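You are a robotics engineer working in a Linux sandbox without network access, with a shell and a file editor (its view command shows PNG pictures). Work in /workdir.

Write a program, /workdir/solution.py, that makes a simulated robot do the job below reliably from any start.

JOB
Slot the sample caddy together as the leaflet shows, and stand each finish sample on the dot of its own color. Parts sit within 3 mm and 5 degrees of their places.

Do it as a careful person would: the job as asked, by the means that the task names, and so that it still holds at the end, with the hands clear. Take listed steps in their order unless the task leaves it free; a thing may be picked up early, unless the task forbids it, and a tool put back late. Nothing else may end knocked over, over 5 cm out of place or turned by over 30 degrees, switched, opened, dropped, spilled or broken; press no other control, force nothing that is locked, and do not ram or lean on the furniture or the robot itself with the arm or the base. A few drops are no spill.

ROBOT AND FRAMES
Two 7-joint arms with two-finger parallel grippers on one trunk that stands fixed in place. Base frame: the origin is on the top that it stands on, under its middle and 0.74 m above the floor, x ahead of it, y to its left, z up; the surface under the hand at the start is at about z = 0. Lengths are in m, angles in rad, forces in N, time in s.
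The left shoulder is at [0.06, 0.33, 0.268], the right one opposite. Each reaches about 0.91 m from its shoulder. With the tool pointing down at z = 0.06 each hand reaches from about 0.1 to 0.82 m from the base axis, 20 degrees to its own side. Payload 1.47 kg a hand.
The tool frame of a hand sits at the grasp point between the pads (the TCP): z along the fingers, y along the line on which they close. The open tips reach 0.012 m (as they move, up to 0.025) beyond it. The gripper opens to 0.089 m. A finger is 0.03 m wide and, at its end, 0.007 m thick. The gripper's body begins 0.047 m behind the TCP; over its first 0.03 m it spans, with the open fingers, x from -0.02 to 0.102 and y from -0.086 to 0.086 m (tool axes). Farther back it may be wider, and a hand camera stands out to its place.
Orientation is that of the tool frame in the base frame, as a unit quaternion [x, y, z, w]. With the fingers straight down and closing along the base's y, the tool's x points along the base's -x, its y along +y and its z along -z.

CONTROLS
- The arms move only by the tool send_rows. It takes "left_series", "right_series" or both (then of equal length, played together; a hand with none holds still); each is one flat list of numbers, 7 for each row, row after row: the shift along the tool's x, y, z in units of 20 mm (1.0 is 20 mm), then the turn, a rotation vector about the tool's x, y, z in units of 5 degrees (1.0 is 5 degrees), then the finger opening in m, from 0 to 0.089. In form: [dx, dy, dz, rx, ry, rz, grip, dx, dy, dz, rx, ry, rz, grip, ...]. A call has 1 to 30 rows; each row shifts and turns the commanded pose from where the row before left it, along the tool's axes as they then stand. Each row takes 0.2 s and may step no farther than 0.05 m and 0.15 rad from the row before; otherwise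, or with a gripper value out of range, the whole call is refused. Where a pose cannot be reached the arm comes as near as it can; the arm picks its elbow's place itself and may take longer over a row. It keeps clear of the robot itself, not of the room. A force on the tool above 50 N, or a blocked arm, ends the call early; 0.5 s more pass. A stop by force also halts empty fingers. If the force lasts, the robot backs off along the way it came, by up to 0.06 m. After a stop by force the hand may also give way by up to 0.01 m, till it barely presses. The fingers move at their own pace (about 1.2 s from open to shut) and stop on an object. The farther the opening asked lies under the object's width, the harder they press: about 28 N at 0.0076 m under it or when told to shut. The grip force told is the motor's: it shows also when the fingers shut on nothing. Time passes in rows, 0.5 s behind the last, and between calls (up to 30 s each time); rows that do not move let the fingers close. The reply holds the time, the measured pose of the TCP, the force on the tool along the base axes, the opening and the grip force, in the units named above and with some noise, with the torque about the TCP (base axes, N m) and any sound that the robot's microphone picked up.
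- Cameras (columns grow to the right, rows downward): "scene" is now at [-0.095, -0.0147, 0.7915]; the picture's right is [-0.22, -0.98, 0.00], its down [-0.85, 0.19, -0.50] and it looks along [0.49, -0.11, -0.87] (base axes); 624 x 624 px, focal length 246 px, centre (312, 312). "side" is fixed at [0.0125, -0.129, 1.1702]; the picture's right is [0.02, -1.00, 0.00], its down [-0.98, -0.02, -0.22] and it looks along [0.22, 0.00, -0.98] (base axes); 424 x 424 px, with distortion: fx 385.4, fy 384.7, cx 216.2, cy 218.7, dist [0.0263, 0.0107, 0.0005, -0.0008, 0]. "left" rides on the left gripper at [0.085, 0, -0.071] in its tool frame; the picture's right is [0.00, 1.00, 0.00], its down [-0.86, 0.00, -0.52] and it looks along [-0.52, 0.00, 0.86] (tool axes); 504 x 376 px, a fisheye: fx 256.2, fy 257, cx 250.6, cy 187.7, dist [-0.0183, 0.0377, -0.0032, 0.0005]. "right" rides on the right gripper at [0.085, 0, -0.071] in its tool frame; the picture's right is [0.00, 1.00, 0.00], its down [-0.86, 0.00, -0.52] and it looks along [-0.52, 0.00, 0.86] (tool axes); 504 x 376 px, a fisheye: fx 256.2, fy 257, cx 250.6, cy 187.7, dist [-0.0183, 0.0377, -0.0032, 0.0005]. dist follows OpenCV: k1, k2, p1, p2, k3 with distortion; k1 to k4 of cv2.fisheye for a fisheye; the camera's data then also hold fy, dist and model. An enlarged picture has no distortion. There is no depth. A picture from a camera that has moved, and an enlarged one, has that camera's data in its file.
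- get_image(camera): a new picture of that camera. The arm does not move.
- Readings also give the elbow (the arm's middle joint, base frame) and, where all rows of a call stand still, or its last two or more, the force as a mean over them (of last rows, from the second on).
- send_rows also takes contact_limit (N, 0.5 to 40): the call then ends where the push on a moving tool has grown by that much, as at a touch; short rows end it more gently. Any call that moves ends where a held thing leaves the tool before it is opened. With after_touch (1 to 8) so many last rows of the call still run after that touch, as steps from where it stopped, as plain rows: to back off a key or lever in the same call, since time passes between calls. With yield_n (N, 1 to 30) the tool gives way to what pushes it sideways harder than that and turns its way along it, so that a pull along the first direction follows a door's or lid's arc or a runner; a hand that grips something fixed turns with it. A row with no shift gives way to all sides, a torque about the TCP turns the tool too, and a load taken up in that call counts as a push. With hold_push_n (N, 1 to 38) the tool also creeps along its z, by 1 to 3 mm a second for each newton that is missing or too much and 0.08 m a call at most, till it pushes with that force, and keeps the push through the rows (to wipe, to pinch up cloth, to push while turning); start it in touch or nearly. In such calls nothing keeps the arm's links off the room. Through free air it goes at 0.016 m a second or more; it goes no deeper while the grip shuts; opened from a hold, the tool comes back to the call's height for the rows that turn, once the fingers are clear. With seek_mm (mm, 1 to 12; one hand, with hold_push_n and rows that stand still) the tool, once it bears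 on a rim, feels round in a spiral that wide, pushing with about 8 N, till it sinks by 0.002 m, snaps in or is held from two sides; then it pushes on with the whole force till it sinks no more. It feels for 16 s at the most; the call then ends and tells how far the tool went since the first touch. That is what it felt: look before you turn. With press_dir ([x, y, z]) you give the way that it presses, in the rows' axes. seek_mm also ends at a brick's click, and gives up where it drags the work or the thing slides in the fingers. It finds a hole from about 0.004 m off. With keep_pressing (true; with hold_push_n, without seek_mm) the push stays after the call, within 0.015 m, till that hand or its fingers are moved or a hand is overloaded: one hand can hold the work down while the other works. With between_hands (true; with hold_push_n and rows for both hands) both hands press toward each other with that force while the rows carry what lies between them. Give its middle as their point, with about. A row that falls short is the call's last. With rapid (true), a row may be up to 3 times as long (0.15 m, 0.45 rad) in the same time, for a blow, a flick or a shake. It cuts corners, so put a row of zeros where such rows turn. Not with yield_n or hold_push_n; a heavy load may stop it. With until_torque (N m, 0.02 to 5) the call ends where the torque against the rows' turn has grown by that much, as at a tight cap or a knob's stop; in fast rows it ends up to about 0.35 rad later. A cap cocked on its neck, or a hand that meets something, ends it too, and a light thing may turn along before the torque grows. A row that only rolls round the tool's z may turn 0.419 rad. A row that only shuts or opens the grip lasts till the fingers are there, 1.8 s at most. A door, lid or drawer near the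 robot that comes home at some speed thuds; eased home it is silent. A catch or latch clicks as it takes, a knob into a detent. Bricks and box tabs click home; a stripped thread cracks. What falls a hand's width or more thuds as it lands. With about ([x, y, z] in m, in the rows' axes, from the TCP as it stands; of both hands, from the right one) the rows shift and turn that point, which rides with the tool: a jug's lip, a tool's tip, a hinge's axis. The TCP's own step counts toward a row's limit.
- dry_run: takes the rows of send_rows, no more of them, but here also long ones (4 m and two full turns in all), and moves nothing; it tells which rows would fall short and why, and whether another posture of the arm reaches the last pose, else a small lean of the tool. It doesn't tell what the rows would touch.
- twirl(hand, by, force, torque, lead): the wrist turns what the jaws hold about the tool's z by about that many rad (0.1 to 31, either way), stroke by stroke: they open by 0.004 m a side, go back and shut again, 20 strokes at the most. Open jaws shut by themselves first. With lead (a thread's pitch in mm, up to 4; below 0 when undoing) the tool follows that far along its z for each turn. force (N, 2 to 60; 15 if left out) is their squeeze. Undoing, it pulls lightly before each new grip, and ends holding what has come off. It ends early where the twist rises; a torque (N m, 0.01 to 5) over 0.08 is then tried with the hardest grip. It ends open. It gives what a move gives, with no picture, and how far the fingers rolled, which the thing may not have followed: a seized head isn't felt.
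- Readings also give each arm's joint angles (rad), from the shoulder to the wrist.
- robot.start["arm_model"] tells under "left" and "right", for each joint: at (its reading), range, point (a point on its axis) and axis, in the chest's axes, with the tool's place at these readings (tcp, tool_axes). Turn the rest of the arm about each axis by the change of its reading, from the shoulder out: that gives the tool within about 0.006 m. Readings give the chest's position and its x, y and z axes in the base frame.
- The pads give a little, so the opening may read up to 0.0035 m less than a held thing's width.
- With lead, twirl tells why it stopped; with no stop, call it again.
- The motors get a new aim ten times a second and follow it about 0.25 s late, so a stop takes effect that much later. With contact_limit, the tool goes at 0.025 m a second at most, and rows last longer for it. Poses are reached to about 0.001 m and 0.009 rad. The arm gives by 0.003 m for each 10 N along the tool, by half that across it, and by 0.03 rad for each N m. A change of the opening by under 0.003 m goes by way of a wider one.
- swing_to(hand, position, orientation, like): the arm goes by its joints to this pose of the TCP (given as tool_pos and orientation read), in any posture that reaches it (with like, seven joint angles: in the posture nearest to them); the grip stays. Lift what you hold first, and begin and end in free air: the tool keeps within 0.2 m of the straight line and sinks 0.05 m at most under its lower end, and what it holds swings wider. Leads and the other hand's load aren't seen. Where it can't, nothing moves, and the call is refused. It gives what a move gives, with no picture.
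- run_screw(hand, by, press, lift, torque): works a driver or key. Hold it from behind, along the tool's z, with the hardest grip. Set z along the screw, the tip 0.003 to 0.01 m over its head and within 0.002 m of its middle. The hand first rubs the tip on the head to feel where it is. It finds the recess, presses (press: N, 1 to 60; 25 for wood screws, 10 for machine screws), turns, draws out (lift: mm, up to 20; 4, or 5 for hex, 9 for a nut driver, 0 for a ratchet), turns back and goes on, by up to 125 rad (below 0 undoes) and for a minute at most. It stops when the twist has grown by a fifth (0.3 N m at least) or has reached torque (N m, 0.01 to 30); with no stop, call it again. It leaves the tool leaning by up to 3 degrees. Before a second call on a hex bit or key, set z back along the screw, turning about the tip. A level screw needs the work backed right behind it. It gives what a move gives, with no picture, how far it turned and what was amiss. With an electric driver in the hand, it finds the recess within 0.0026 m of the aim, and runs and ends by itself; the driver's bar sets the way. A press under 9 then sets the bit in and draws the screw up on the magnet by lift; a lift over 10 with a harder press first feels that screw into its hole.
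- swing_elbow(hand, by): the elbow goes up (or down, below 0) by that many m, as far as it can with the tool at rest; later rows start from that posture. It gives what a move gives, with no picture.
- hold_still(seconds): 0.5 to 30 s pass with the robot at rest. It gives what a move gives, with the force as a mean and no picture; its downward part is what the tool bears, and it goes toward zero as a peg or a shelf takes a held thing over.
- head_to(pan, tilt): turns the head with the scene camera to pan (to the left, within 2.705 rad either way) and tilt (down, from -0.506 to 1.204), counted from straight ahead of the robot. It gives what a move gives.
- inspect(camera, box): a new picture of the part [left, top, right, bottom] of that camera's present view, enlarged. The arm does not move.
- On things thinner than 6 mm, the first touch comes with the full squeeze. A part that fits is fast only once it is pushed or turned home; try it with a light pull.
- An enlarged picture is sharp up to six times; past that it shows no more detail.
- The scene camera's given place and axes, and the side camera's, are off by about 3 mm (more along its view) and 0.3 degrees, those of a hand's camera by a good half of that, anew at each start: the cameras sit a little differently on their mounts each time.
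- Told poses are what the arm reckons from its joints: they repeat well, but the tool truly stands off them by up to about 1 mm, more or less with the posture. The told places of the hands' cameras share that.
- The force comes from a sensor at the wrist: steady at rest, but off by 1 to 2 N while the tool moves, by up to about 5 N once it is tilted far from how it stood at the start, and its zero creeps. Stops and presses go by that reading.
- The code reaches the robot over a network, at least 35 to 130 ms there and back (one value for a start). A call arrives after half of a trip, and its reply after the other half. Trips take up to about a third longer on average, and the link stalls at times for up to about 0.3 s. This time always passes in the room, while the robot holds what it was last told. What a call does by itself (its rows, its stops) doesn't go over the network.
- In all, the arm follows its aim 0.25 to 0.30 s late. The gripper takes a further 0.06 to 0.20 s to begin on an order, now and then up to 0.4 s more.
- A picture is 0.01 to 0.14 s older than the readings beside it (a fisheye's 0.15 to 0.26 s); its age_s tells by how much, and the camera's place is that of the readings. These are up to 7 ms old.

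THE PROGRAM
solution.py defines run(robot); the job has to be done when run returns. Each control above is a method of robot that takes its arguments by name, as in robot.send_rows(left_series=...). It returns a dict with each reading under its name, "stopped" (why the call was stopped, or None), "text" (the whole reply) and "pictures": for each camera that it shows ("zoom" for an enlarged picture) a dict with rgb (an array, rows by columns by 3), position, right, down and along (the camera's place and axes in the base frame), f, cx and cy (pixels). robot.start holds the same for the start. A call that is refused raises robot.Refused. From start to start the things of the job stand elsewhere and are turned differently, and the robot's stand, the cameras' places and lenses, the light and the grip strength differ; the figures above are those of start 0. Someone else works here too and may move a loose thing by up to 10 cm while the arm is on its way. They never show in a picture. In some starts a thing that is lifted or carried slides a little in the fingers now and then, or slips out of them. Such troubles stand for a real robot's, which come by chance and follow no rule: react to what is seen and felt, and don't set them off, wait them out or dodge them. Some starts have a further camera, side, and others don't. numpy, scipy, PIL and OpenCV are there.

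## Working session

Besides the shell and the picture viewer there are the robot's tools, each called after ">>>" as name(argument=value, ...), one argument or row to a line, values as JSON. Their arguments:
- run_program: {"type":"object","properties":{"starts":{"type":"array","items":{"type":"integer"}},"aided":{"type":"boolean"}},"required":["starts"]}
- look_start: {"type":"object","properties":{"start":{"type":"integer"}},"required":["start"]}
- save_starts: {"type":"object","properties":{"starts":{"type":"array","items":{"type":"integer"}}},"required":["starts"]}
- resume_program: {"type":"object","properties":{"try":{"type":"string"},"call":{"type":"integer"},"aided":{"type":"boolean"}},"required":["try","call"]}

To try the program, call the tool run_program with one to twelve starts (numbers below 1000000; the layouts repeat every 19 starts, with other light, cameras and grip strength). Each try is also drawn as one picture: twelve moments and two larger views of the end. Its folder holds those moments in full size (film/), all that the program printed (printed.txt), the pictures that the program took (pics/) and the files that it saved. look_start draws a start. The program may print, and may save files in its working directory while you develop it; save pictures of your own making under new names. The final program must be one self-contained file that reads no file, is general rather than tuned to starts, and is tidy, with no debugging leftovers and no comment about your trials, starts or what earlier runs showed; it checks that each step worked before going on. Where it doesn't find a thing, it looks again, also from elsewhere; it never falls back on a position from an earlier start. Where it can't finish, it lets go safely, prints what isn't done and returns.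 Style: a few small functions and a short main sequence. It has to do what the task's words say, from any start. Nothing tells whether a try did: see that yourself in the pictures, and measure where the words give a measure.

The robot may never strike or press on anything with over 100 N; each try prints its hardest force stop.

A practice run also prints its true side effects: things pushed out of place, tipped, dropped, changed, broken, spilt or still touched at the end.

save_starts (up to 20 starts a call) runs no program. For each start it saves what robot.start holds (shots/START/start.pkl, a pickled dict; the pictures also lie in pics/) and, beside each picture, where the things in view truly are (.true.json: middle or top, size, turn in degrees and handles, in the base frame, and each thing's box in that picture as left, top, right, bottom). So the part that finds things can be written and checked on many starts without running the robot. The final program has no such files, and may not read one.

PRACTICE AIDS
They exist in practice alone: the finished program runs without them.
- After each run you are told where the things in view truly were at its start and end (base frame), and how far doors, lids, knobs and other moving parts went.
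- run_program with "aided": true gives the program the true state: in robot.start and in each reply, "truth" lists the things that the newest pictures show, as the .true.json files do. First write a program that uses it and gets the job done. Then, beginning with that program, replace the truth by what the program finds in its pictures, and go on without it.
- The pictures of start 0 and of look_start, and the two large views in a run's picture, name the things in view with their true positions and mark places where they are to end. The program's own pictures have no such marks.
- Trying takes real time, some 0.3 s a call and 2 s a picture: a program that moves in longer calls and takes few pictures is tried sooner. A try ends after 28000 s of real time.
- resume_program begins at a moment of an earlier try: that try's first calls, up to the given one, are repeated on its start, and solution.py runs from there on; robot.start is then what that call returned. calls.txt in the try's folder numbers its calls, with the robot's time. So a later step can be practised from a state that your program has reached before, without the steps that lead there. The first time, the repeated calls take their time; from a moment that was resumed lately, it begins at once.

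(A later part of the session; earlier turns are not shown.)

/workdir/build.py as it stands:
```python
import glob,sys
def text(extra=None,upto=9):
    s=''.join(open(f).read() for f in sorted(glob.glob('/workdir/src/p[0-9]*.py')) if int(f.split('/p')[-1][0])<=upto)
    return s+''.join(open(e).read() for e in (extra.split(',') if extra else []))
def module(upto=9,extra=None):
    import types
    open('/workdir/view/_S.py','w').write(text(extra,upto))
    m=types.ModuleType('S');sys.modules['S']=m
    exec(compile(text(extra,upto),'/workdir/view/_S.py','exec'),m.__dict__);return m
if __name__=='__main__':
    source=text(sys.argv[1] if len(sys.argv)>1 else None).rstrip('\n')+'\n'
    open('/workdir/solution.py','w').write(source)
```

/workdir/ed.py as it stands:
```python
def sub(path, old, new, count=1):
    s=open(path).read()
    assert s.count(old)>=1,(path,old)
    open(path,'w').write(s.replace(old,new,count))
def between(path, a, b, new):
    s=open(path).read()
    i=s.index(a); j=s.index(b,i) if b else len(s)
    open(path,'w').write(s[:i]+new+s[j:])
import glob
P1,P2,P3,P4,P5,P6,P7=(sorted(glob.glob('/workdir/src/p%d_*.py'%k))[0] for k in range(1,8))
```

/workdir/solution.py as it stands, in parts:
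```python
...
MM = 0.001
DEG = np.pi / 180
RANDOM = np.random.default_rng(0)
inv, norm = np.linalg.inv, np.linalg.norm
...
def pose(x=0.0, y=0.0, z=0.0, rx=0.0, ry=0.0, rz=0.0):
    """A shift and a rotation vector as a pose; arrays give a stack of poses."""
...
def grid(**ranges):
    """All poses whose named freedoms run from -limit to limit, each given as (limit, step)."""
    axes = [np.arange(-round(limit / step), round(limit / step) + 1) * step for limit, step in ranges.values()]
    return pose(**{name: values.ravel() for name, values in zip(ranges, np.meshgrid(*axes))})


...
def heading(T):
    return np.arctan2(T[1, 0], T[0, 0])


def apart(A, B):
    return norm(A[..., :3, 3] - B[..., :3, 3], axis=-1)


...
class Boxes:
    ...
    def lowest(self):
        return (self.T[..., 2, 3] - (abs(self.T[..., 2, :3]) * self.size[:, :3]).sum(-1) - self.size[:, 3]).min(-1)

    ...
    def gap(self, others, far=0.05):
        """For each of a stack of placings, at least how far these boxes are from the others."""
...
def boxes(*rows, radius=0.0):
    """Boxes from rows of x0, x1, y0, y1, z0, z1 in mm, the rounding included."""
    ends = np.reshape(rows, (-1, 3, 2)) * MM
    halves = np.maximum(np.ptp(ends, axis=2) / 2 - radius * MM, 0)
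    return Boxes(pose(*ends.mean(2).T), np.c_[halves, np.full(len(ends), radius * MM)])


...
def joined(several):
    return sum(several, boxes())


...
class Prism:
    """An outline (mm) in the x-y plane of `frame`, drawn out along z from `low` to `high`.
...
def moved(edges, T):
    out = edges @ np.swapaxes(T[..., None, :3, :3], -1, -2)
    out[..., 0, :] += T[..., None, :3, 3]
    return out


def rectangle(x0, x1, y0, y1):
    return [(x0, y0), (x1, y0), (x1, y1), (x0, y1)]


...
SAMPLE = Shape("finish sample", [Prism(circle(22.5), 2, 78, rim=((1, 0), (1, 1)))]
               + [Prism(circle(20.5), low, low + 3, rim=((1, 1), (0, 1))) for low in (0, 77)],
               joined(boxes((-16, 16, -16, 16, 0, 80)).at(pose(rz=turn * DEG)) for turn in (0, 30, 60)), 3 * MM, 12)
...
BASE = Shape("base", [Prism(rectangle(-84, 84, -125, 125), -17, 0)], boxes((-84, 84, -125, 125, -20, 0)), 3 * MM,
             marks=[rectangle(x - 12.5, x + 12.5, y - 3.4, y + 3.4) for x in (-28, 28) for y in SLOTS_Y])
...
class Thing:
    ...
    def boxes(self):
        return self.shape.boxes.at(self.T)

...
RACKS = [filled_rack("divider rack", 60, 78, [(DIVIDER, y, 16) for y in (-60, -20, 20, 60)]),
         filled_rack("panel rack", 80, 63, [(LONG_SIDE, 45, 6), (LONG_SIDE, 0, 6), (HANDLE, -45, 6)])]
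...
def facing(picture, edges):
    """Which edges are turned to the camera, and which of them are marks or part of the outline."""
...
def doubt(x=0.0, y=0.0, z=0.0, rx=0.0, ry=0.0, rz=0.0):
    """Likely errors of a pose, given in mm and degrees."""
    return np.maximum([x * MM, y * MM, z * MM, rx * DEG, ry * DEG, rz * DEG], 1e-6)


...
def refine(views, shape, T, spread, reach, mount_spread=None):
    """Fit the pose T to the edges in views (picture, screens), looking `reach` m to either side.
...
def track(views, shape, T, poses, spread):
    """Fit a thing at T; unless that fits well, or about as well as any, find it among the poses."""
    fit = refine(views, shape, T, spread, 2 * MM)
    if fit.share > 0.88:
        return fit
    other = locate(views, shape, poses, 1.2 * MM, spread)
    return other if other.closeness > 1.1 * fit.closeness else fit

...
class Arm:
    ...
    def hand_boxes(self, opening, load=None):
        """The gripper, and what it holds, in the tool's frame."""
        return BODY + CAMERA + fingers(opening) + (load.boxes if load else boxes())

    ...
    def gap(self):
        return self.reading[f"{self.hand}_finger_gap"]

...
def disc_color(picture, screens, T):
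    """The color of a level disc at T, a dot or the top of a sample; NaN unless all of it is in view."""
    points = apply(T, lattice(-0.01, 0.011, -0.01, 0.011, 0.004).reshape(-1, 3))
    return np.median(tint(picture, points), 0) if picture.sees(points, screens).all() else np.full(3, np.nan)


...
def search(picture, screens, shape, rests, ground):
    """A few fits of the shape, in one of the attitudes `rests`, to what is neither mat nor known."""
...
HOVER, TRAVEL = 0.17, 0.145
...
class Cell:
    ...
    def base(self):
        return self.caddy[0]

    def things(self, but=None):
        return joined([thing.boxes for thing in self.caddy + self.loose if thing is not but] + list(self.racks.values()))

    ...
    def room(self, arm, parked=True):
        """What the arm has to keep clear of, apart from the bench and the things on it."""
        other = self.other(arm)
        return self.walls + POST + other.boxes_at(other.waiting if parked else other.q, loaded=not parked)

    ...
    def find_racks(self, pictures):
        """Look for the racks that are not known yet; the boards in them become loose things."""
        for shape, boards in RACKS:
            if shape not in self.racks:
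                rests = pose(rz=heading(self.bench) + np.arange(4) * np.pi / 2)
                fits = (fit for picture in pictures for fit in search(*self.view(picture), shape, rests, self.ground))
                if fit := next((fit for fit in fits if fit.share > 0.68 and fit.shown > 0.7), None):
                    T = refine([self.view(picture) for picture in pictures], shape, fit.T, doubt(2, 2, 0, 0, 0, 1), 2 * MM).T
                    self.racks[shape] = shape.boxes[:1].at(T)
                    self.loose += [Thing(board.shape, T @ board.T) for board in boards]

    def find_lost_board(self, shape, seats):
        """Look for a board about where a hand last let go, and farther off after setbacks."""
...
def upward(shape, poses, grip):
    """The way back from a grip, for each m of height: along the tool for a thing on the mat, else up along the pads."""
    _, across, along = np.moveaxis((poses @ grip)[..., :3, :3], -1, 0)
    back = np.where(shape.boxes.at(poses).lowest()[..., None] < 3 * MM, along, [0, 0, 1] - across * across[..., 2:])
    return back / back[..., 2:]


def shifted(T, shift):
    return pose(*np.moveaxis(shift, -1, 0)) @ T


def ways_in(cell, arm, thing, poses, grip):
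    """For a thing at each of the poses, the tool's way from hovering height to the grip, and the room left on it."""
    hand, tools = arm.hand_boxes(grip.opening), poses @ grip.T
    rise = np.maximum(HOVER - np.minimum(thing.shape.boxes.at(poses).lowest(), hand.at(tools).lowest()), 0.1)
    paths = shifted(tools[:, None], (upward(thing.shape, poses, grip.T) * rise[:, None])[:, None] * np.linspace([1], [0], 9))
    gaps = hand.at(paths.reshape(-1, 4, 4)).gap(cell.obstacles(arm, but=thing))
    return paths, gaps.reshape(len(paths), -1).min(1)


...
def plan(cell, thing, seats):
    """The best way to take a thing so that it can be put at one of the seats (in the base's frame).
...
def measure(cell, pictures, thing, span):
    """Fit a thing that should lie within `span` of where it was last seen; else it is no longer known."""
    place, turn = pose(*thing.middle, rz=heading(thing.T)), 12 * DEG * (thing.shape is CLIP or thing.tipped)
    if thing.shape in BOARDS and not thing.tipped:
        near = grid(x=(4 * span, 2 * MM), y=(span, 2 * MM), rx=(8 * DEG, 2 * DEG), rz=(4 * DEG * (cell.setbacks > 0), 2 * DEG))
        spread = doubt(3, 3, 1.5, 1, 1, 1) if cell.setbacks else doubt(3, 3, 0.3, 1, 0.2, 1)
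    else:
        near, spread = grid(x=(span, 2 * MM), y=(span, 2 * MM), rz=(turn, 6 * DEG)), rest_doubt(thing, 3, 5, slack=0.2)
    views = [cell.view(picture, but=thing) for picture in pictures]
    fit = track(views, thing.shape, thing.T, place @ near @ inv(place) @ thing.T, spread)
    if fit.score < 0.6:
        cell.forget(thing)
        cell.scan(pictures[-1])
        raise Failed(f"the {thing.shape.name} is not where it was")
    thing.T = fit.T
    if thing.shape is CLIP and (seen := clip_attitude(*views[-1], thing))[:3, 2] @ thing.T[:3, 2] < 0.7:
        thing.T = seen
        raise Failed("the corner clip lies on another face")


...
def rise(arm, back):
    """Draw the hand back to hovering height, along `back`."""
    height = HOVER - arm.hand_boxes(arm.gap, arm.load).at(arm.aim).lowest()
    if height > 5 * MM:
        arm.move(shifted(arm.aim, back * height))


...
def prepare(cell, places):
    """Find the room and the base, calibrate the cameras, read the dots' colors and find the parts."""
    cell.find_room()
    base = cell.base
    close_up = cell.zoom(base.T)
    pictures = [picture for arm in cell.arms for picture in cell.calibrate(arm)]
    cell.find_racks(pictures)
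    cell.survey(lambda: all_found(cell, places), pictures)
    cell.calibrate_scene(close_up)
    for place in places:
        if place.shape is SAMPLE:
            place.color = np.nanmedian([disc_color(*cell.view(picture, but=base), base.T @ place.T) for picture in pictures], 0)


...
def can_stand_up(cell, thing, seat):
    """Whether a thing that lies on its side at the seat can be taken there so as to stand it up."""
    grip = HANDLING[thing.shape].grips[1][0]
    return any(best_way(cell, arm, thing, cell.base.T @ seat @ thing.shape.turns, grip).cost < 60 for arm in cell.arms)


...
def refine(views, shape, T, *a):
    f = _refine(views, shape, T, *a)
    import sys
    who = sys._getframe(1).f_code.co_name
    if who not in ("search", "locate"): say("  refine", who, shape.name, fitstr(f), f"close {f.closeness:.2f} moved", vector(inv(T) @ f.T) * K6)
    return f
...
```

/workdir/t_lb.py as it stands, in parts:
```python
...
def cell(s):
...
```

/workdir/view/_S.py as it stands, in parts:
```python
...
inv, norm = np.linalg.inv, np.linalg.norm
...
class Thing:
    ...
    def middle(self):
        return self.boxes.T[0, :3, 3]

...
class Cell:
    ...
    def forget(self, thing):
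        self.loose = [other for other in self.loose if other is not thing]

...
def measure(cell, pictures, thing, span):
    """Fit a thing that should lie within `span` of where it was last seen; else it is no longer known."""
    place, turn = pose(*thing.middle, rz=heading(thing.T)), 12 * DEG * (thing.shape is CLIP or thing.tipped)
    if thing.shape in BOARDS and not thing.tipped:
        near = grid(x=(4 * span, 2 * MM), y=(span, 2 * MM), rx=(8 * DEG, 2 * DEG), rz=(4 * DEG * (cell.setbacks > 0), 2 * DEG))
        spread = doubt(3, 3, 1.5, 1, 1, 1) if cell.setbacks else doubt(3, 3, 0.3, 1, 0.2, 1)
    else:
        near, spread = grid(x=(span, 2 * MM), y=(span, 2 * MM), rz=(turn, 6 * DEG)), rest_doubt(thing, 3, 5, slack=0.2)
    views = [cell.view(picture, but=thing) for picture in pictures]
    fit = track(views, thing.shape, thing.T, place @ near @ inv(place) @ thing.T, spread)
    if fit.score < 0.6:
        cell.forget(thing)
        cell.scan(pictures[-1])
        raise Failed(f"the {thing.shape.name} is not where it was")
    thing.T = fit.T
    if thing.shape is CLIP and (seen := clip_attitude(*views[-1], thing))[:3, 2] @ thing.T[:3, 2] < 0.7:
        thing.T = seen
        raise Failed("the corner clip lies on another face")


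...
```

```bash
cd /workdir && python3 - <<'E'
from ed import *
sub(P6,'''    if fit.score < 0.6:
        cell.forget(thing)''','''    if fit.score < (0.45 if thing.is_lying_board else 0.6):
        cell.forget(thing)''')
E
python3 build.py log.py
```

```text
(no output)
```

>>> run_program(
  starts=[137],
)

```text
start 137: the program ran to its end; ended at 754 s after 468 calls; force stops 0; side effects: none; picture: runs/037_start137/film.png
truly, at the start (base frame, m): short divider middle [0.372, 0.298, 0.036], turned -6.0 degrees; short divider middle [0.376, 0.337, 0.036], turned -6.0 degrees; short divider middle [0.38, 0.377, 0.036], turned -6.0 degrees; short divider middle [0.384, 0.417, 0.036], turned -6.0 degrees; long side middle [0.333, -0.075, 0.031], turned -6.0 degrees; long side middle [0.328, -0.12, 0.031], turned -6.0 degrees; handle panel middle [0.323, -0.165, 0.069], turned -6.0 degrees; corner clip middle [0.082, -0.078, 0.011], turned -39.0 degrees; corner clip middle [0.023, -0.196, 0.011], turned 89.0 degrees; corner clip middle [0.138, -0.205, 0.011], turned -159.0 degrees; corner clip middle [0.221, -0.021, 0.011], turned -65.0 degrees; white finish sample middle [0.254, -0.298, 0.04], turned 30.0 degrees; yellow finish sample middle [0.199, 0.592, 0.04], turned -60.0 degrees; red finish sample middle [0.499, -0.019, 0.04], turned -180.0 degrees; grey finish sample middle [0.634, 0.489, 0.04], turned 46.0 degrees; brown finish sample middle [0.53, -0.169, 0.04], turned 129.0 degrees
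truly, at the end (base frame, m): short divider middle [0.363, 0.209, 0.04], turned -6.0 degrees; short divider middle [0.356, 0.146, 0.04], turned -6.0 degrees; short divider middle [0.349, 0.082, 0.04], turned -6.0 degrees; short divider middle [0.342, 0.019, 0.04], turned -6.0 degrees; long side middle [0.407, 0.108, 0.045], turned 84.0 degrees; long side middle [0.298, 0.12, 0.045], turned 84.0 degrees; handle panel middle [0.353, 0.114, 0.083], turned 84.0 degrees; corner clip middle [0.418, 0.203, 0.069], turned -6.0 degrees; corner clip middle [0.309, 0.216, 0.069], turned 84.0 degrees; corner clip middle [0.287, 0.024, 0.069], turned -96.0 degrees; corner clip middle [0.397, 0.012, 0.069], turned -6.0 degrees; white finish sample middle [0.331, 0.181, 0.06], turned 56.0 degrees; yellow finish sample middle [0.325, 0.117, 0.06], turned -61.0 degrees; red finish sample middle [0.318, 0.054, 0.06], turned 168.0 degrees; grey finish sample middle [0.385, 0.176, 0.06], turned -10.0 degrees; brown finish sample middle [0.381, 0.112, 0.06], turned -124.0 degrees
calls
[467]
cpu
105
#279 REFUSED (FAILED-like) swing_to {'hand': 'right', 'position': [0.524, -0.241, 0.74], 'like': [1.
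#279 put FAILED swing_to was refused: it found no way there; nothing moved
```

```bash
cd /workdir; cat res.py; ls runs/036_start137 | grep state_; sed -n 183,192p runs/036_start137/calls.txt | cut -c1-140; cat bdrop.py
```

```text
RESUME, RESUME_CALL, STOP_AT = "/workdir/runs/027_start115/state_02_128.pkl", 155, 3
def RESUME_PATCH(c):
    c.forget(min(c.loose, key=lambda t: norm(t.middle[:2] - [0.380, 0.076])))
    c.last_let_go = np.array([0.355, -0.155, 0.22])
state_00_41.pkl
state_01_66.pkl
state_02_91.pkl
state_03_119.pkl
state_04_147.pkl
state_05_172.pkl
183 287.1 s send_rows
184 288.0 s swing_to
185 289.4 s swing_to
186 290.9 s send_rows
187 291.9 s hold_still
188 292.0 s get_image
189 297.0 s swing_to
190 299.4 s swing_to
191 300.5 s hold_still
192 300.5 s get_image

# ---- development: let one board slip on the way to its seat
B_RNG = np.random.default_rng()
B_STEP = int(B_RNG.choice([1, 2, 3, 4, 4, 5, 5, 6]))
B_MODE = B_RNG.choice(["swing", "swing", "swing", "descent", "descent"])
STOP_AT, GUARD, SHOW = B_STEP + 1, 1150, 9
def due(c, mode):
    if len(c.caddy) - 1 != B_STEP or getattr(c, "slipped", False) or mode != B_MODE: return False
    c.slipped = True
    return True
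def slip_off(arm):
    arm.move(pose(z=0.26 - arm.aim[2, 3]) @ arm.aim)
    arm.move(opening=0)
    raise Failed("forced slip")
_put3 = put
def put(c, taken):
    arm, thing = taken.arm, taken.thing
    if not due(c, "swing"): return _put3(c, taken)
    way = way_to_seat(c, arm, thing, taken.seats, taken.grip)
    share = B_RNG.uniform(0.05, 0.9)
    q = arm.q + (way.posture - arm.q) * share
    for s in arm.legs(arm.q, q): arm.swing(s)
    ahead = arm.tool_at(q + (way.posture - q) * 0.05)[:3, 3] - arm.aim[:3, 3]
    arm.move(shifted(arm.aim, unit(ahead * [1, 1, 0]) * 0.06), opening=0.012, step=0.015)
    say("DROPPED FAILED-like", thing.shape.name, "step", B_STEP, "in swing", round(share, 2))
    slip_off(arm)
_line_up3 = line_up
def line_up(c, w, seat):
    home = _line_up3(c, w, seat)
    if due(c, "descent"):
        height = B_RNG.uniform(0.07, 0.15)
        w.arm.move(pose(*B_RNG.normal(0, 0.002, 2), height) @ home)
        w.arm.move(opening=0.01)
        say("DROPPED FAILED-like", w.thing.shape.name, "step", B_STEP, "from", round(height * 1e3))
        slip_off(w.arm)
    return home
```

```bash
cd /workdir && cat > res.py <<'E'
RESUME, RESUME_CALL, STOP_AT = "/workdir/runs/036_start137/state_05_172.pkl", 188, 7
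def RESUME_PATCH(c):
    c.forget(min(c.loose, key=lambda t: norm(t.middle[:2] - [0.328, -0.12])))
    c.last_let_go = np.array([0.254, -0.112, 0.22])
E
python3 build.py log.py,res.py
```

```text
(no output)
```

>>> resume_program(
  try="036_start137",
  call=187,
)

```text
start 137: the program ran to its end; ended at 479 s after 98 calls; force stops 0; side effects: none; picture: runs/038_start137/film.png
truly, at the start (base frame, m): short divider middle [0.372, 0.298, 0.036], turned -6.0 degrees; short divider middle [0.376, 0.337, 0.036], turned -6.0 degrees; short divider middle [0.38, 0.377, 0.036], turned -6.0 degrees; short divider middle [0.384, 0.417, 0.036], turned -6.0 degrees; long side middle [0.333, -0.075, 0.031], turned -6.0 degrees; long side middle [0.328, -0.12, 0.031], turned -6.0 degrees; handle panel middle [0.323, -0.165, 0.069], turned -6.0 degrees; corner clip middle [0.082, -0.078, 0.011], turned -39.0 degrees; corner clip middle [0.023, -0.196, 0.011], turned 89.0 degrees; corner clip middle [0.138, -0.205, 0.011], turned -159.0 degrees; corner clip middle [0.221, -0.021, 0.011], turned -65.0 degrees; white finish sample middle [0.254, -0.298, 0.04], turned 30.0 degrees; yellow finish sample middle [0.199, 0.592, 0.04], turned -60.0 degrees; red finish sample middle [0.499, -0.019, 0.04], turned -180.0 degrees; grey finish sample middle [0.634, 0.489, 0.04], turned 46.0 degrees; brown finish sample middle [0.53, -0.169, 0.04], turned 129.0 degrees
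truly, at the end (base frame, m): short divider middle [0.362, 0.209, 0.04], turned -6.0 degrees; short divider middle [0.355, 0.146, 0.04], turned -6.0 degrees; short divider middle [0.349, 0.082, 0.04], turned -6.0 degrees; short divider middle [0.342, 0.018, 0.04], turned -6.0 degrees; long side middle [0.406, 0.108, 0.045], turned 84.0 degrees; long side middle [0.297, 0.119, 0.045], turned 84.0 degrees; handle panel middle [0.352, 0.114, 0.083], turned 84.0 degrees; corner clip middle [0.082, -0.078, 0.011], turned -39.0 degrees; corner clip middle [0.023, -0.196, 0.011], turned 89.0 degrees; corner clip middle [0.138, -0.205, 0.011], turned -159.0 degrees; corner clip middle [0.221, -0.021, 0.011], turned -65.0 degrees; white finish sample middle [0.254, -0.298, 0.04], turned 30.0 degrees; yellow finish sample middle [0.199, 0.592, 0.04], turned -60.0 degrees; red finish sample middle [0.499, -0.019, 0.04], turned -180.0 degrees; grey finish sample middle [0.634, 0.489, 0.04], turned 46.0 degrees; brown finish sample middle [0.53, -0.169, 0.04], turned 129.0 degrees
Stopped: ENOUGH. Not placed: .
calls
[286]
cpu
43
#201 find_lost_board (FAILED-like) [ 310.03 -137.48   30.23] x [ 0.99 -0.1  -0.  ] n [0.02 0.14 0.99
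#207 push_aside done (FAILED-like)
#219 find_lost_board (FAILED-like) [ 281.3  -135.1    31.91] x [ 0.99 -0.1  -0.  ] n [0.03 0.26 0.96
```

```bash
cd /workdir && python3 build.py && cp solution.py view/before_tidy.py && awk 'length>120{print FILENAME":"FNR": "$0}' src/*.py; python3 - <<'E'
import ast,re,collections
s=open('/workdir/solution.py').read();t=ast.parse(s)
defs=[]
for n in ast.walk(t):
    if isinstance(n,(ast.FunctionDef,ast.ClassDef)): defs.append(n.name)
    if isinstance(n,(ast.Import,ast.ImportFrom)): defs+= [(a.asname or a.name) for a in n.names]
for n in t.body:
    if isinstance(n,ast.Assign):
        defs+=[x.id for tg in n.targets for x in ast.walk(tg) if isinstance(x,ast.Name)]
used=collections.Counter([n.id for n in ast.walk(t) if isinstance(n,ast.Name) and isinstance(n.ctx,ast.Load)]+[n.attr for n in ast.walk(t) if isinstance(n,ast.Attribute) and isinstance(n.ctx,ast.Load)])
print('unused',[d for d in defs if not used[d]])
print('attrs never read',{n.attr for n in ast.walk(t) if isinstance(n,ast.Attribute) and isinstance(n.ctx,ast.Store) and not used[n.attr]})
for f in ast.walk(t):
    if isinstance(f,ast.FunctionDef):
        st={n.id for n in ast.walk(f) if isinstance(n,ast.Name) and isinstance(n.ctx,ast.Store)}|{a.arg for a in f.args.args}
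        ld={n.id for n in ast.walk(f) if isinstance(n,ast.Name) and isinstance(n.ctx,ast.Load)}
        if st-ld-{'_','self'}: print(f.name,st-ld-{'_','self'})
        if f.end_lineno-f.lineno>24: print('long',f.name,f.end_lineno-f.lineno)
E
grep -n "#" solution.py | grep -v "# ----" | cut -c1-140; grep -n "print\|open(" solution.py
```

```text
src/p1_geometry.py:255:                + joined(boxes((-25, 0, -3, 3, 0, 72)).at(pose(rz=turn) @ pose(0.078, 0, 0.05, ry=-17 * DEG)) for turn in (0, np.pi)),
src/p1_geometry.py:307:     solids = [Prism(rectangle(-length, length, -width, width), 0, 24)] + [board.shape.solids[0].at(board.T) for board in held]
src/p2_vision.py:148:         poses = [picture.T @ inv(picture.T @ pose(*(change[own] + nudges).T[6:])) @ T @ pose(*(change[own] + nudges).T[:6])
src/p2_vision.py:163:     outline, whole = (np.concatenate([facing(view[0], moved(edges, at[0]))[1] for view, edges, at in zip(views, some, poses)])
src/p3_arm.py:249:             count = int(np.clip(np.ceil(max(norm(change[:3]) / step, norm(change[3:]) / 0.13)), 1, 30 // max(1, len(targets))))
src/p4_bench.py:46:     walls = boxes(*np.array([(x + 0.005, 2, -2, 2, 0, 2), (-2, 2, y + 0.005, 2, 0, 2), (-2, 2, -2, -y - 0.005, 0, 0.25)]) / MM)
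src/p4_bench.py:82:     sides = clip.top @ pose(rz=np.angle(((clip.T[0, :3] + 1j * clip.T[1, :3]) ** 4).sum()) / 4 + np.arange(4) * np.pi / 2)
src/p5_cell.py:33:         return joined([thing.boxes for thing in self.caddy + self.loose if thing is not but] + list(self.racks.values()))
src/p5_cell.py:136:         fit = refine(views, BASE, pose(*errors[0]) @ seen[0], doubt(5, 5, 0, 0, 0, 1), 3 * MM, doubt(2, 2, 2, 0.2, 0.2, 0.2))
src/p5_cell.py:189:                     T = refine([self.view(picture) for picture in pictures], shape, fit.T, doubt(2, 2, 0, 0, 0, 1), 2 * MM).T
src/p5_cell.py:232:             q, screens = RANDOM.permutation(arm.pool[arm.pool_tools[:, 2, 3] < 0.42])[:250], self.room(arm) + self.things()
src/p6_work.py:103:     paths = shifted(tools[:, None], (upward(thing.shape, poses, grip.T) * rise[:, None])[:, None] * np.linspace([1], [0], 9))
src/p6_work.py:152:         near = grid(x=(4 * span, 2 * MM), y=(span, 2 * MM), rx=(8 * DEG, 2 * DEG), rz=(4 * DEG * (cell.setbacks > 0), 2 * DEG))
src/p6_work.py:193:     return sides[np.argmin(apart(sides, cell.base.T) - 20 * arm.hand_boxes(arm.gap).at(sides).gap(cell.room(arm), far=0.03))]
src/p7_job.py:36:             place.color = np.nanmedian([disc_color(*cell.view(picture, but=base), base.T @ place.T) for picture in pictures], 0)
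src/p7_job.py:74:         way = plan(cell, thing, (spots @ attitude)[[tipped != 1 or can_stand_up(cell, thing, spot @ attitude) for spot in spots]])
src/p7_job.py:109:         fit = track([cell.view(picture, but=thing) for picture in pictures], thing.shape, base @ seat, base @ seat @ near, spread)
unused ['__getitem__', '__add__', '__post_init__', '__init__', '__init__', '__init__']
attrs never read set()
long refine 27
long take 27
520:# The right arm's links with all joints at zero, from the shoulder: link, from, to, radius (mm).
603:    # kinematics
663:    # planning
721:    # readings and moves
1008:    # moving about
1032:    # looking
1260:# Where a lying board can be taken by its edges: the distance along it, and its middle and width there (mm).
1806:        print(f"Stopped: {failure}. Not placed: {', '.join(place.shape.name for place in places)}.")
```

```bash
cd /workdir && python3 - <<'E'
from ed import *
sub(P1,'''               + joined(boxes((-25, 0, -3, 3, 0, 72)).at(pose(rz=turn) @ pose(0.078, 0, 0.05, ry=-17 * DEG)) for turn in (0, np.pi)),
''','''               + joined(boxes((-25, 0, -3, 3, 0, 72)).at(pose(rz=turn) @ pose(0.078, 0, 0.05, ry=-17 * DEG))
                        for turn in (0, np.pi)),
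''')
sub(P1,'''    solids = [Prism(rectangle(-length, length, -width, width), 0, 24)] + [board.shape.solids[0].at(board.T) for board in held]
''','''    solids = ([Prism(rectangle(-length, length, -width, width), 0, 24)]
              + [board.shape.solids[0].at(board.T) for board in held])
''')
sub(P2,'''        poses = [picture.T @ inv(picture.T @ pose(*(change[own] + nudges).T[6:])) @ T @ pose(*(change[own] + nudges).T[:6])
                 for (picture, _), own in zip(views, columns)]''','''        poses = [picture.T @ inv(picture.T @ pose(*(change[own] + nudges).T[6:]))
                 @ T @ pose(*(change[own] + nudges).T[:6]) for (picture, _), own in zip(views, columns)]''')
sub(P2,'''    outline, whole = (np.concatenate([facing(view[0], moved(edges, at[0]))[1] for view, edges, at in zip(views, some, poses)])
                      for some in (visible, front))''','''    outline, whole = (np.concatenate([facing(view[0], moved(edges, at[0]))[1]
                                      for view, edges, at in zip(views, some, poses)]) for some in (visible, front))''')
sub(P3,'''            count = int(np.clip(np.ceil(max(norm(change[:3]) / step, norm(change[3:]) / 0.13)), 1, 30 // max(1, len(targets))))
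''','''            count = int(np.clip(np.ceil(max(norm(change[:3]) / step, norm(change[3:]) / 0.13)),
                                1, 30 // max(1, len(targets))))
''')
sub(P4,'''    walls = boxes(*np.array([(x + 0.005, 2, -2, 2, 0, 2), (-2, 2, y + 0.005, 2, 0, 2), (-2, 2, -2, -y - 0.005, 0, 0.25)]) / MM)
''','''    walls = boxes(*np.array([(x + 0.005, 2, -2, 2, 0, 2), (-2, 2, y + 0.005, 2, 0, 2),
                             (-2, 2, -2, -y - 0.005, 0, 0.25)]) / MM)
''')
sub(P4,'''    sides = clip.top @ pose(rz=np.angle(((clip.T[0, :3] + 1j * clip.T[1, :3]) ** 4).sum()) / 4 + np.arange(4) * np.pi / 2)
''','''    turn = np.angle(((clip.T[0, :3] + 1j * clip.T[1, :3]) ** 4).sum()) / 4
    sides = clip.top @ pose(rz=turn + np.arange(4) * np.pi / 2)
''')
sub(P5,'''        return joined([thing.boxes for thing in self.caddy + self.loose if thing is not but] + list(self.racks.values()))
''','''        return joined([thing.boxes for thing in self.caddy + self.loose if thing is not but]
                      + list(self.racks.values()))
''')
sub(P5,'''        fit = refine(views, BASE, pose(*errors[0]) @ seen[0], doubt(5, 5, 0, 0, 0, 1), 3 * MM, doubt(2, 2, 2, 0.2, 0.2, 0.2))
''','''        fit = refine(views, BASE, pose(*errors[0]) @ seen[0], doubt(5, 5, 0, 0, 0, 1), 3 * MM,
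                     doubt(2, 2, 2, 0.2, 0.2, 0.2))
''')
sub(P5,'''        for shape, boards in RACKS:
            if shape not in self.racks:
                rests = pose(rz=heading(self.bench) + np.arange(4) * np.pi / 2)
                fits = (fit for picture in pictures for fit in search(*self.view(picture), shape, rests, self.ground))
                if fit := next((fit for fit in fits if fit.share > 0.68 and fit.shown > 0.7), None):
                    T = refine([self.view(picture) for picture in pictures], shape, fit.T, doubt(2, 2, 0, 0, 0, 1), 2 * MM).T
''','''        rests = pose(rz=heading(self.bench) + np.arange(4) * np.pi / 2)
        for shape, boards in RACKS:
            if shape not in self.racks:
                views = [self.view(picture) for picture in pictures]
                fits = (fit for view in views for fit in search(*view, shape, rests, self.ground))
                if fit := next((fit for fit in fits if fit.share > 0.68 and fit.shown > 0.7), None):
                    T = refine(views, shape, fit.T, doubt(2, 2, 0, 0, 0, 1), 2 * MM).T
''')
sub(P5,'''            q, screens = RANDOM.permutation(arm.pool[arm.pool_tools[:, 2, 3] < 0.42])[:250], self.room(arm) + self.things()
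''','''            q = RANDOM.permutation(arm.pool[arm.pool_tools[:, 2, 3] < 0.42])[:250]
            screens = self.room(arm) + self.things()
''')
sub(P6,'''    rise = np.maximum(HOVER - np.minimum(thing.shape.boxes.at(poses).lowest(), hand.at(tools).lowest()), 0.1)
    paths = shifted(tools[:, None], (upward(thing.shape, poses, grip.T) * rise[:, None])[:, None] * np.linspace([1], [0], 9))
''','''    height = np.maximum(HOVER - np.minimum(thing.shape.boxes.at(poses).lowest(), hand.at(tools).lowest()), 0.1)
    back = upward(thing.shape, poses, grip.T) * height[:, None]
    paths = shifted(tools[:, None], back[:, None] * np.linspace([1], [0], 9))
''')
sub(P6,'''        near = grid(x=(4 * span, 2 * MM), y=(span, 2 * MM), rx=(8 * DEG, 2 * DEG), rz=(4 * DEG * (cell.setbacks > 0), 2 * DEG))
''','''        near = grid(x=(4 * span, 2 * MM), y=(span, 2 * MM),
                    rx=(8 * DEG, 2 * DEG), rz=(4 * DEG * (cell.setbacks > 0), 2 * DEG))
''')
sub(P6,'''    return sides[np.argmin(apart(sides, cell.base.T) - 20 * arm.hand_boxes(arm.gap).at(sides).gap(cell.room(arm), far=0.03))]
''','''    room = arm.hand_boxes(arm.gap).at(sides).gap(cell.room(arm), far=0.03)
    return sides[np.argmin(apart(sides, cell.base.T) - 20 * room)]
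''')
sub(P7,'''    for place in places:
        if place.shape is SAMPLE:
            place.color = np.nanmedian([disc_color(*cell.view(picture, but=base), base.T @ place.T) for picture in pictures], 0)
''','''    views = [cell.view(picture, but=base) for picture in pictures]
    for place in places:
        if place.shape is SAMPLE:
            place.color = np.nanmedian([disc_color(*view, base.T @ place.T) for view in views], 0)
''')
sub(P7,'''        way = plan(cell, thing, (spots @ attitude)[[tipped != 1 or can_stand_up(cell, thing, spot @ attitude) for spot in spots]])
''','''        usable = [tipped != 1 or can_stand_up(cell, thing, spot @ attitude) for spot in spots]
        way = plan(cell, thing, (spots @ attitude)[usable])
''')
sub(P7,'''        fit = track([cell.view(picture, but=thing) for picture in pictures], thing.shape, base @ seat, base @ seat @ near, spread)
''','''        views = [cell.view(picture, but=thing) for picture in pictures]
        fit = track(views, thing.shape, base @ seat, base @ seat @ near, spread)
''')
E
python3 build.py; awk 'length>120{print FILENAME":"FNR": "$0}' src/*.py; python3 - <<'E'
import ast,difflib
a,b=(ast.unparse(ast.parse(open(f).read())).split('\n') for f in ('/workdir/view/before_tidy.py','/workdir/solution.py'))
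print('\n'.join(l[:170] for l in difflib.unified_diff(a,b,lineterm='',n=0) if not l.startswith('@@')))
E
OMP_NUM_THREADS=1 timeout 100 python3 t_plan.py x 1 0 7 18 | cut -c1-200
```

```text
--- 
+++ 
-    sides = clip.top @ pose(rz=np.angle(((clip.T[0, :3] + 1j * clip.T[1, :3]) ** 4).sum()) / 4 + np.arange(4) * np.pi / 2)
+    turn = np.angle(((clip.T[0, :3] + 1j * clip.T[1, :3]) ** 4).sum()) / 4
+    sides = clip.top @ pose(rz=turn + np.arange(4) * np.pi / 2)
+        rests = pose(rz=heading(self.bench) + np.arange(4) * np.pi / 2)
-                rests = pose(rz=heading(self.bench) + np.arange(4) * np.pi / 2)
-                fits = (fit for picture in pictures for fit in search(*self.view(picture), shape, rests, self.ground))
+                views = [self.view(picture) for picture in pictures]
+                fits = (fit for view in views for fit in search(*view, shape, rests, self.ground))
-                    T = refine([self.view(picture) for picture in pictures], shape, fit.T, doubt(2, 2, 0, 0, 0, 1), 2 * MM).T
+                    T = refine(views, shape, fit.T, doubt(2, 2, 0, 0, 0, 1), 2 * MM).T
-            q, screens = (RANDOM.permutation(arm.pool[arm.pool_tools[:, 2, 3] < 0.42])[:250], self.room(arm) + self.things())
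+            q = RANDOM.permutation(arm.pool[arm.pool_tools[:, 2, 3] < 0.42])[:250]
+            screens = self.room(arm) + self.things()
-    rise = np.maximum(HOVER - np.minimum(thing.shape.boxes.at(poses).lowest(), hand.at(tools).lowest()), 0.1)
-    paths = shifted(tools[:, None], (upward(thing.shape, poses, grip.T) * rise[:, None])[:, None] * np.linspace([1], [0], 9))
+    height = np.maximum(HOVER - np.minimum(thing.shape.boxes.at(poses).lowest(), hand.at(tools).lowest()), 0.1)
+    back = upward(thing.shape, poses, grip.T) * height[:, None]
+    paths = shifted(tools[:, None], back[:, None] * np.linspace([1], [0], 9))
-    return sides[np.argmin(apart(sides, cell.base.T) - 20 * arm.hand_boxes(arm.gap).at(sides).gap(cell.room(arm), far=0.03))]
+    room = arm.hand_boxes(arm.gap).at(sides).gap(cell.room(arm), far=0.03)
+    return sides[np.argmin(apart(sides, cell.base.T) - 20 * room)]
+    views = [cell.view(picture, but=base) for picture in pictures]
-            place.color = np.nanmedian([disc_color(*cell.view(picture, but=base), base.T @ place.T) for picture in pictures], 0)
+            place.color = np.nanmedian([disc_color(*view, base.T @ place.T) for view in views], 0)
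-        way = plan(cell, thing, (spots @ attitude)[[tipped != 1 or can_stand_up(cell, thing, spot @ attitude) for spot in spots]])
+        usable = [tipped != 1 or can_stand_up(cell, thing, spot @ attitude) for spot in spots]
+        way = plan(cell, thing, (spots @ attitude)[usable])
-        fit = track([cell.view(picture, but=thing) for picture in pictures], thing.shape, base @ seat, base @ seat @ near, spread)
+        views = [cell.view(picture, but=thing) for picture in pictures]
+        fit = track(views, thing.shape, base @ seat, base @ seat @ near, spread)
0:  dL0(7) dL0(5) dL0(6) dL0(6) sL0(8) sR2(15) pR0(5) cR0(11) cR0(10) cL0(11) cR0(12) sL0(9) sL0(7) sR0(9) sR0(8) sR0(8) 10s swings 46
7:  dL0(7) dL0(6) dL0(5) dL0(6) sL0(7) sL1(11) pL0(5) cL2(17) cL0(10) cL0(10) cL10(64) sR2(13) sL0(9) sL0(8) sL0(7) sR0(9) 19s swings 43
18:  dL0(7) dL0(6) dL0(6) dL0(5) sL0(7) sL1(11) pL0(5) cL0(10) cL2(17) cL0(11) sL0(53)>other> cL2(19) sL0(9) sL0(7) sL0(8) sL0(7) sL0(8) 17s swings 38
```

```bash
cd /workdir && python3 build.py && rm -rf view/src_039 && cp -r src view/src_039 && cp solution.py view/solution_039.py && tail -18 solution.py && md5sum solution.py
```

```text
                return cell.caddy.append(way.thing)
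        except Failed as failure:
            trouble = str(failure)
    raise Failed(trouble)


def run(robot):
    cell, places = Cell(robot), leaflet_places()
    try:
        retry(3, prepare, cell, places)
        while places:
            fill(cell, places)
            places.pop(0)
    except Failed as failure:
        print(f"Stopped: {failure}. Not placed: {', '.join(place.shape.name for place in places)}.")
    for arm in cell.arms:
        with suppress(Failed):
            cell.park(arm)
8e07df68daafdef2d5eea24683126557  solution.py
```

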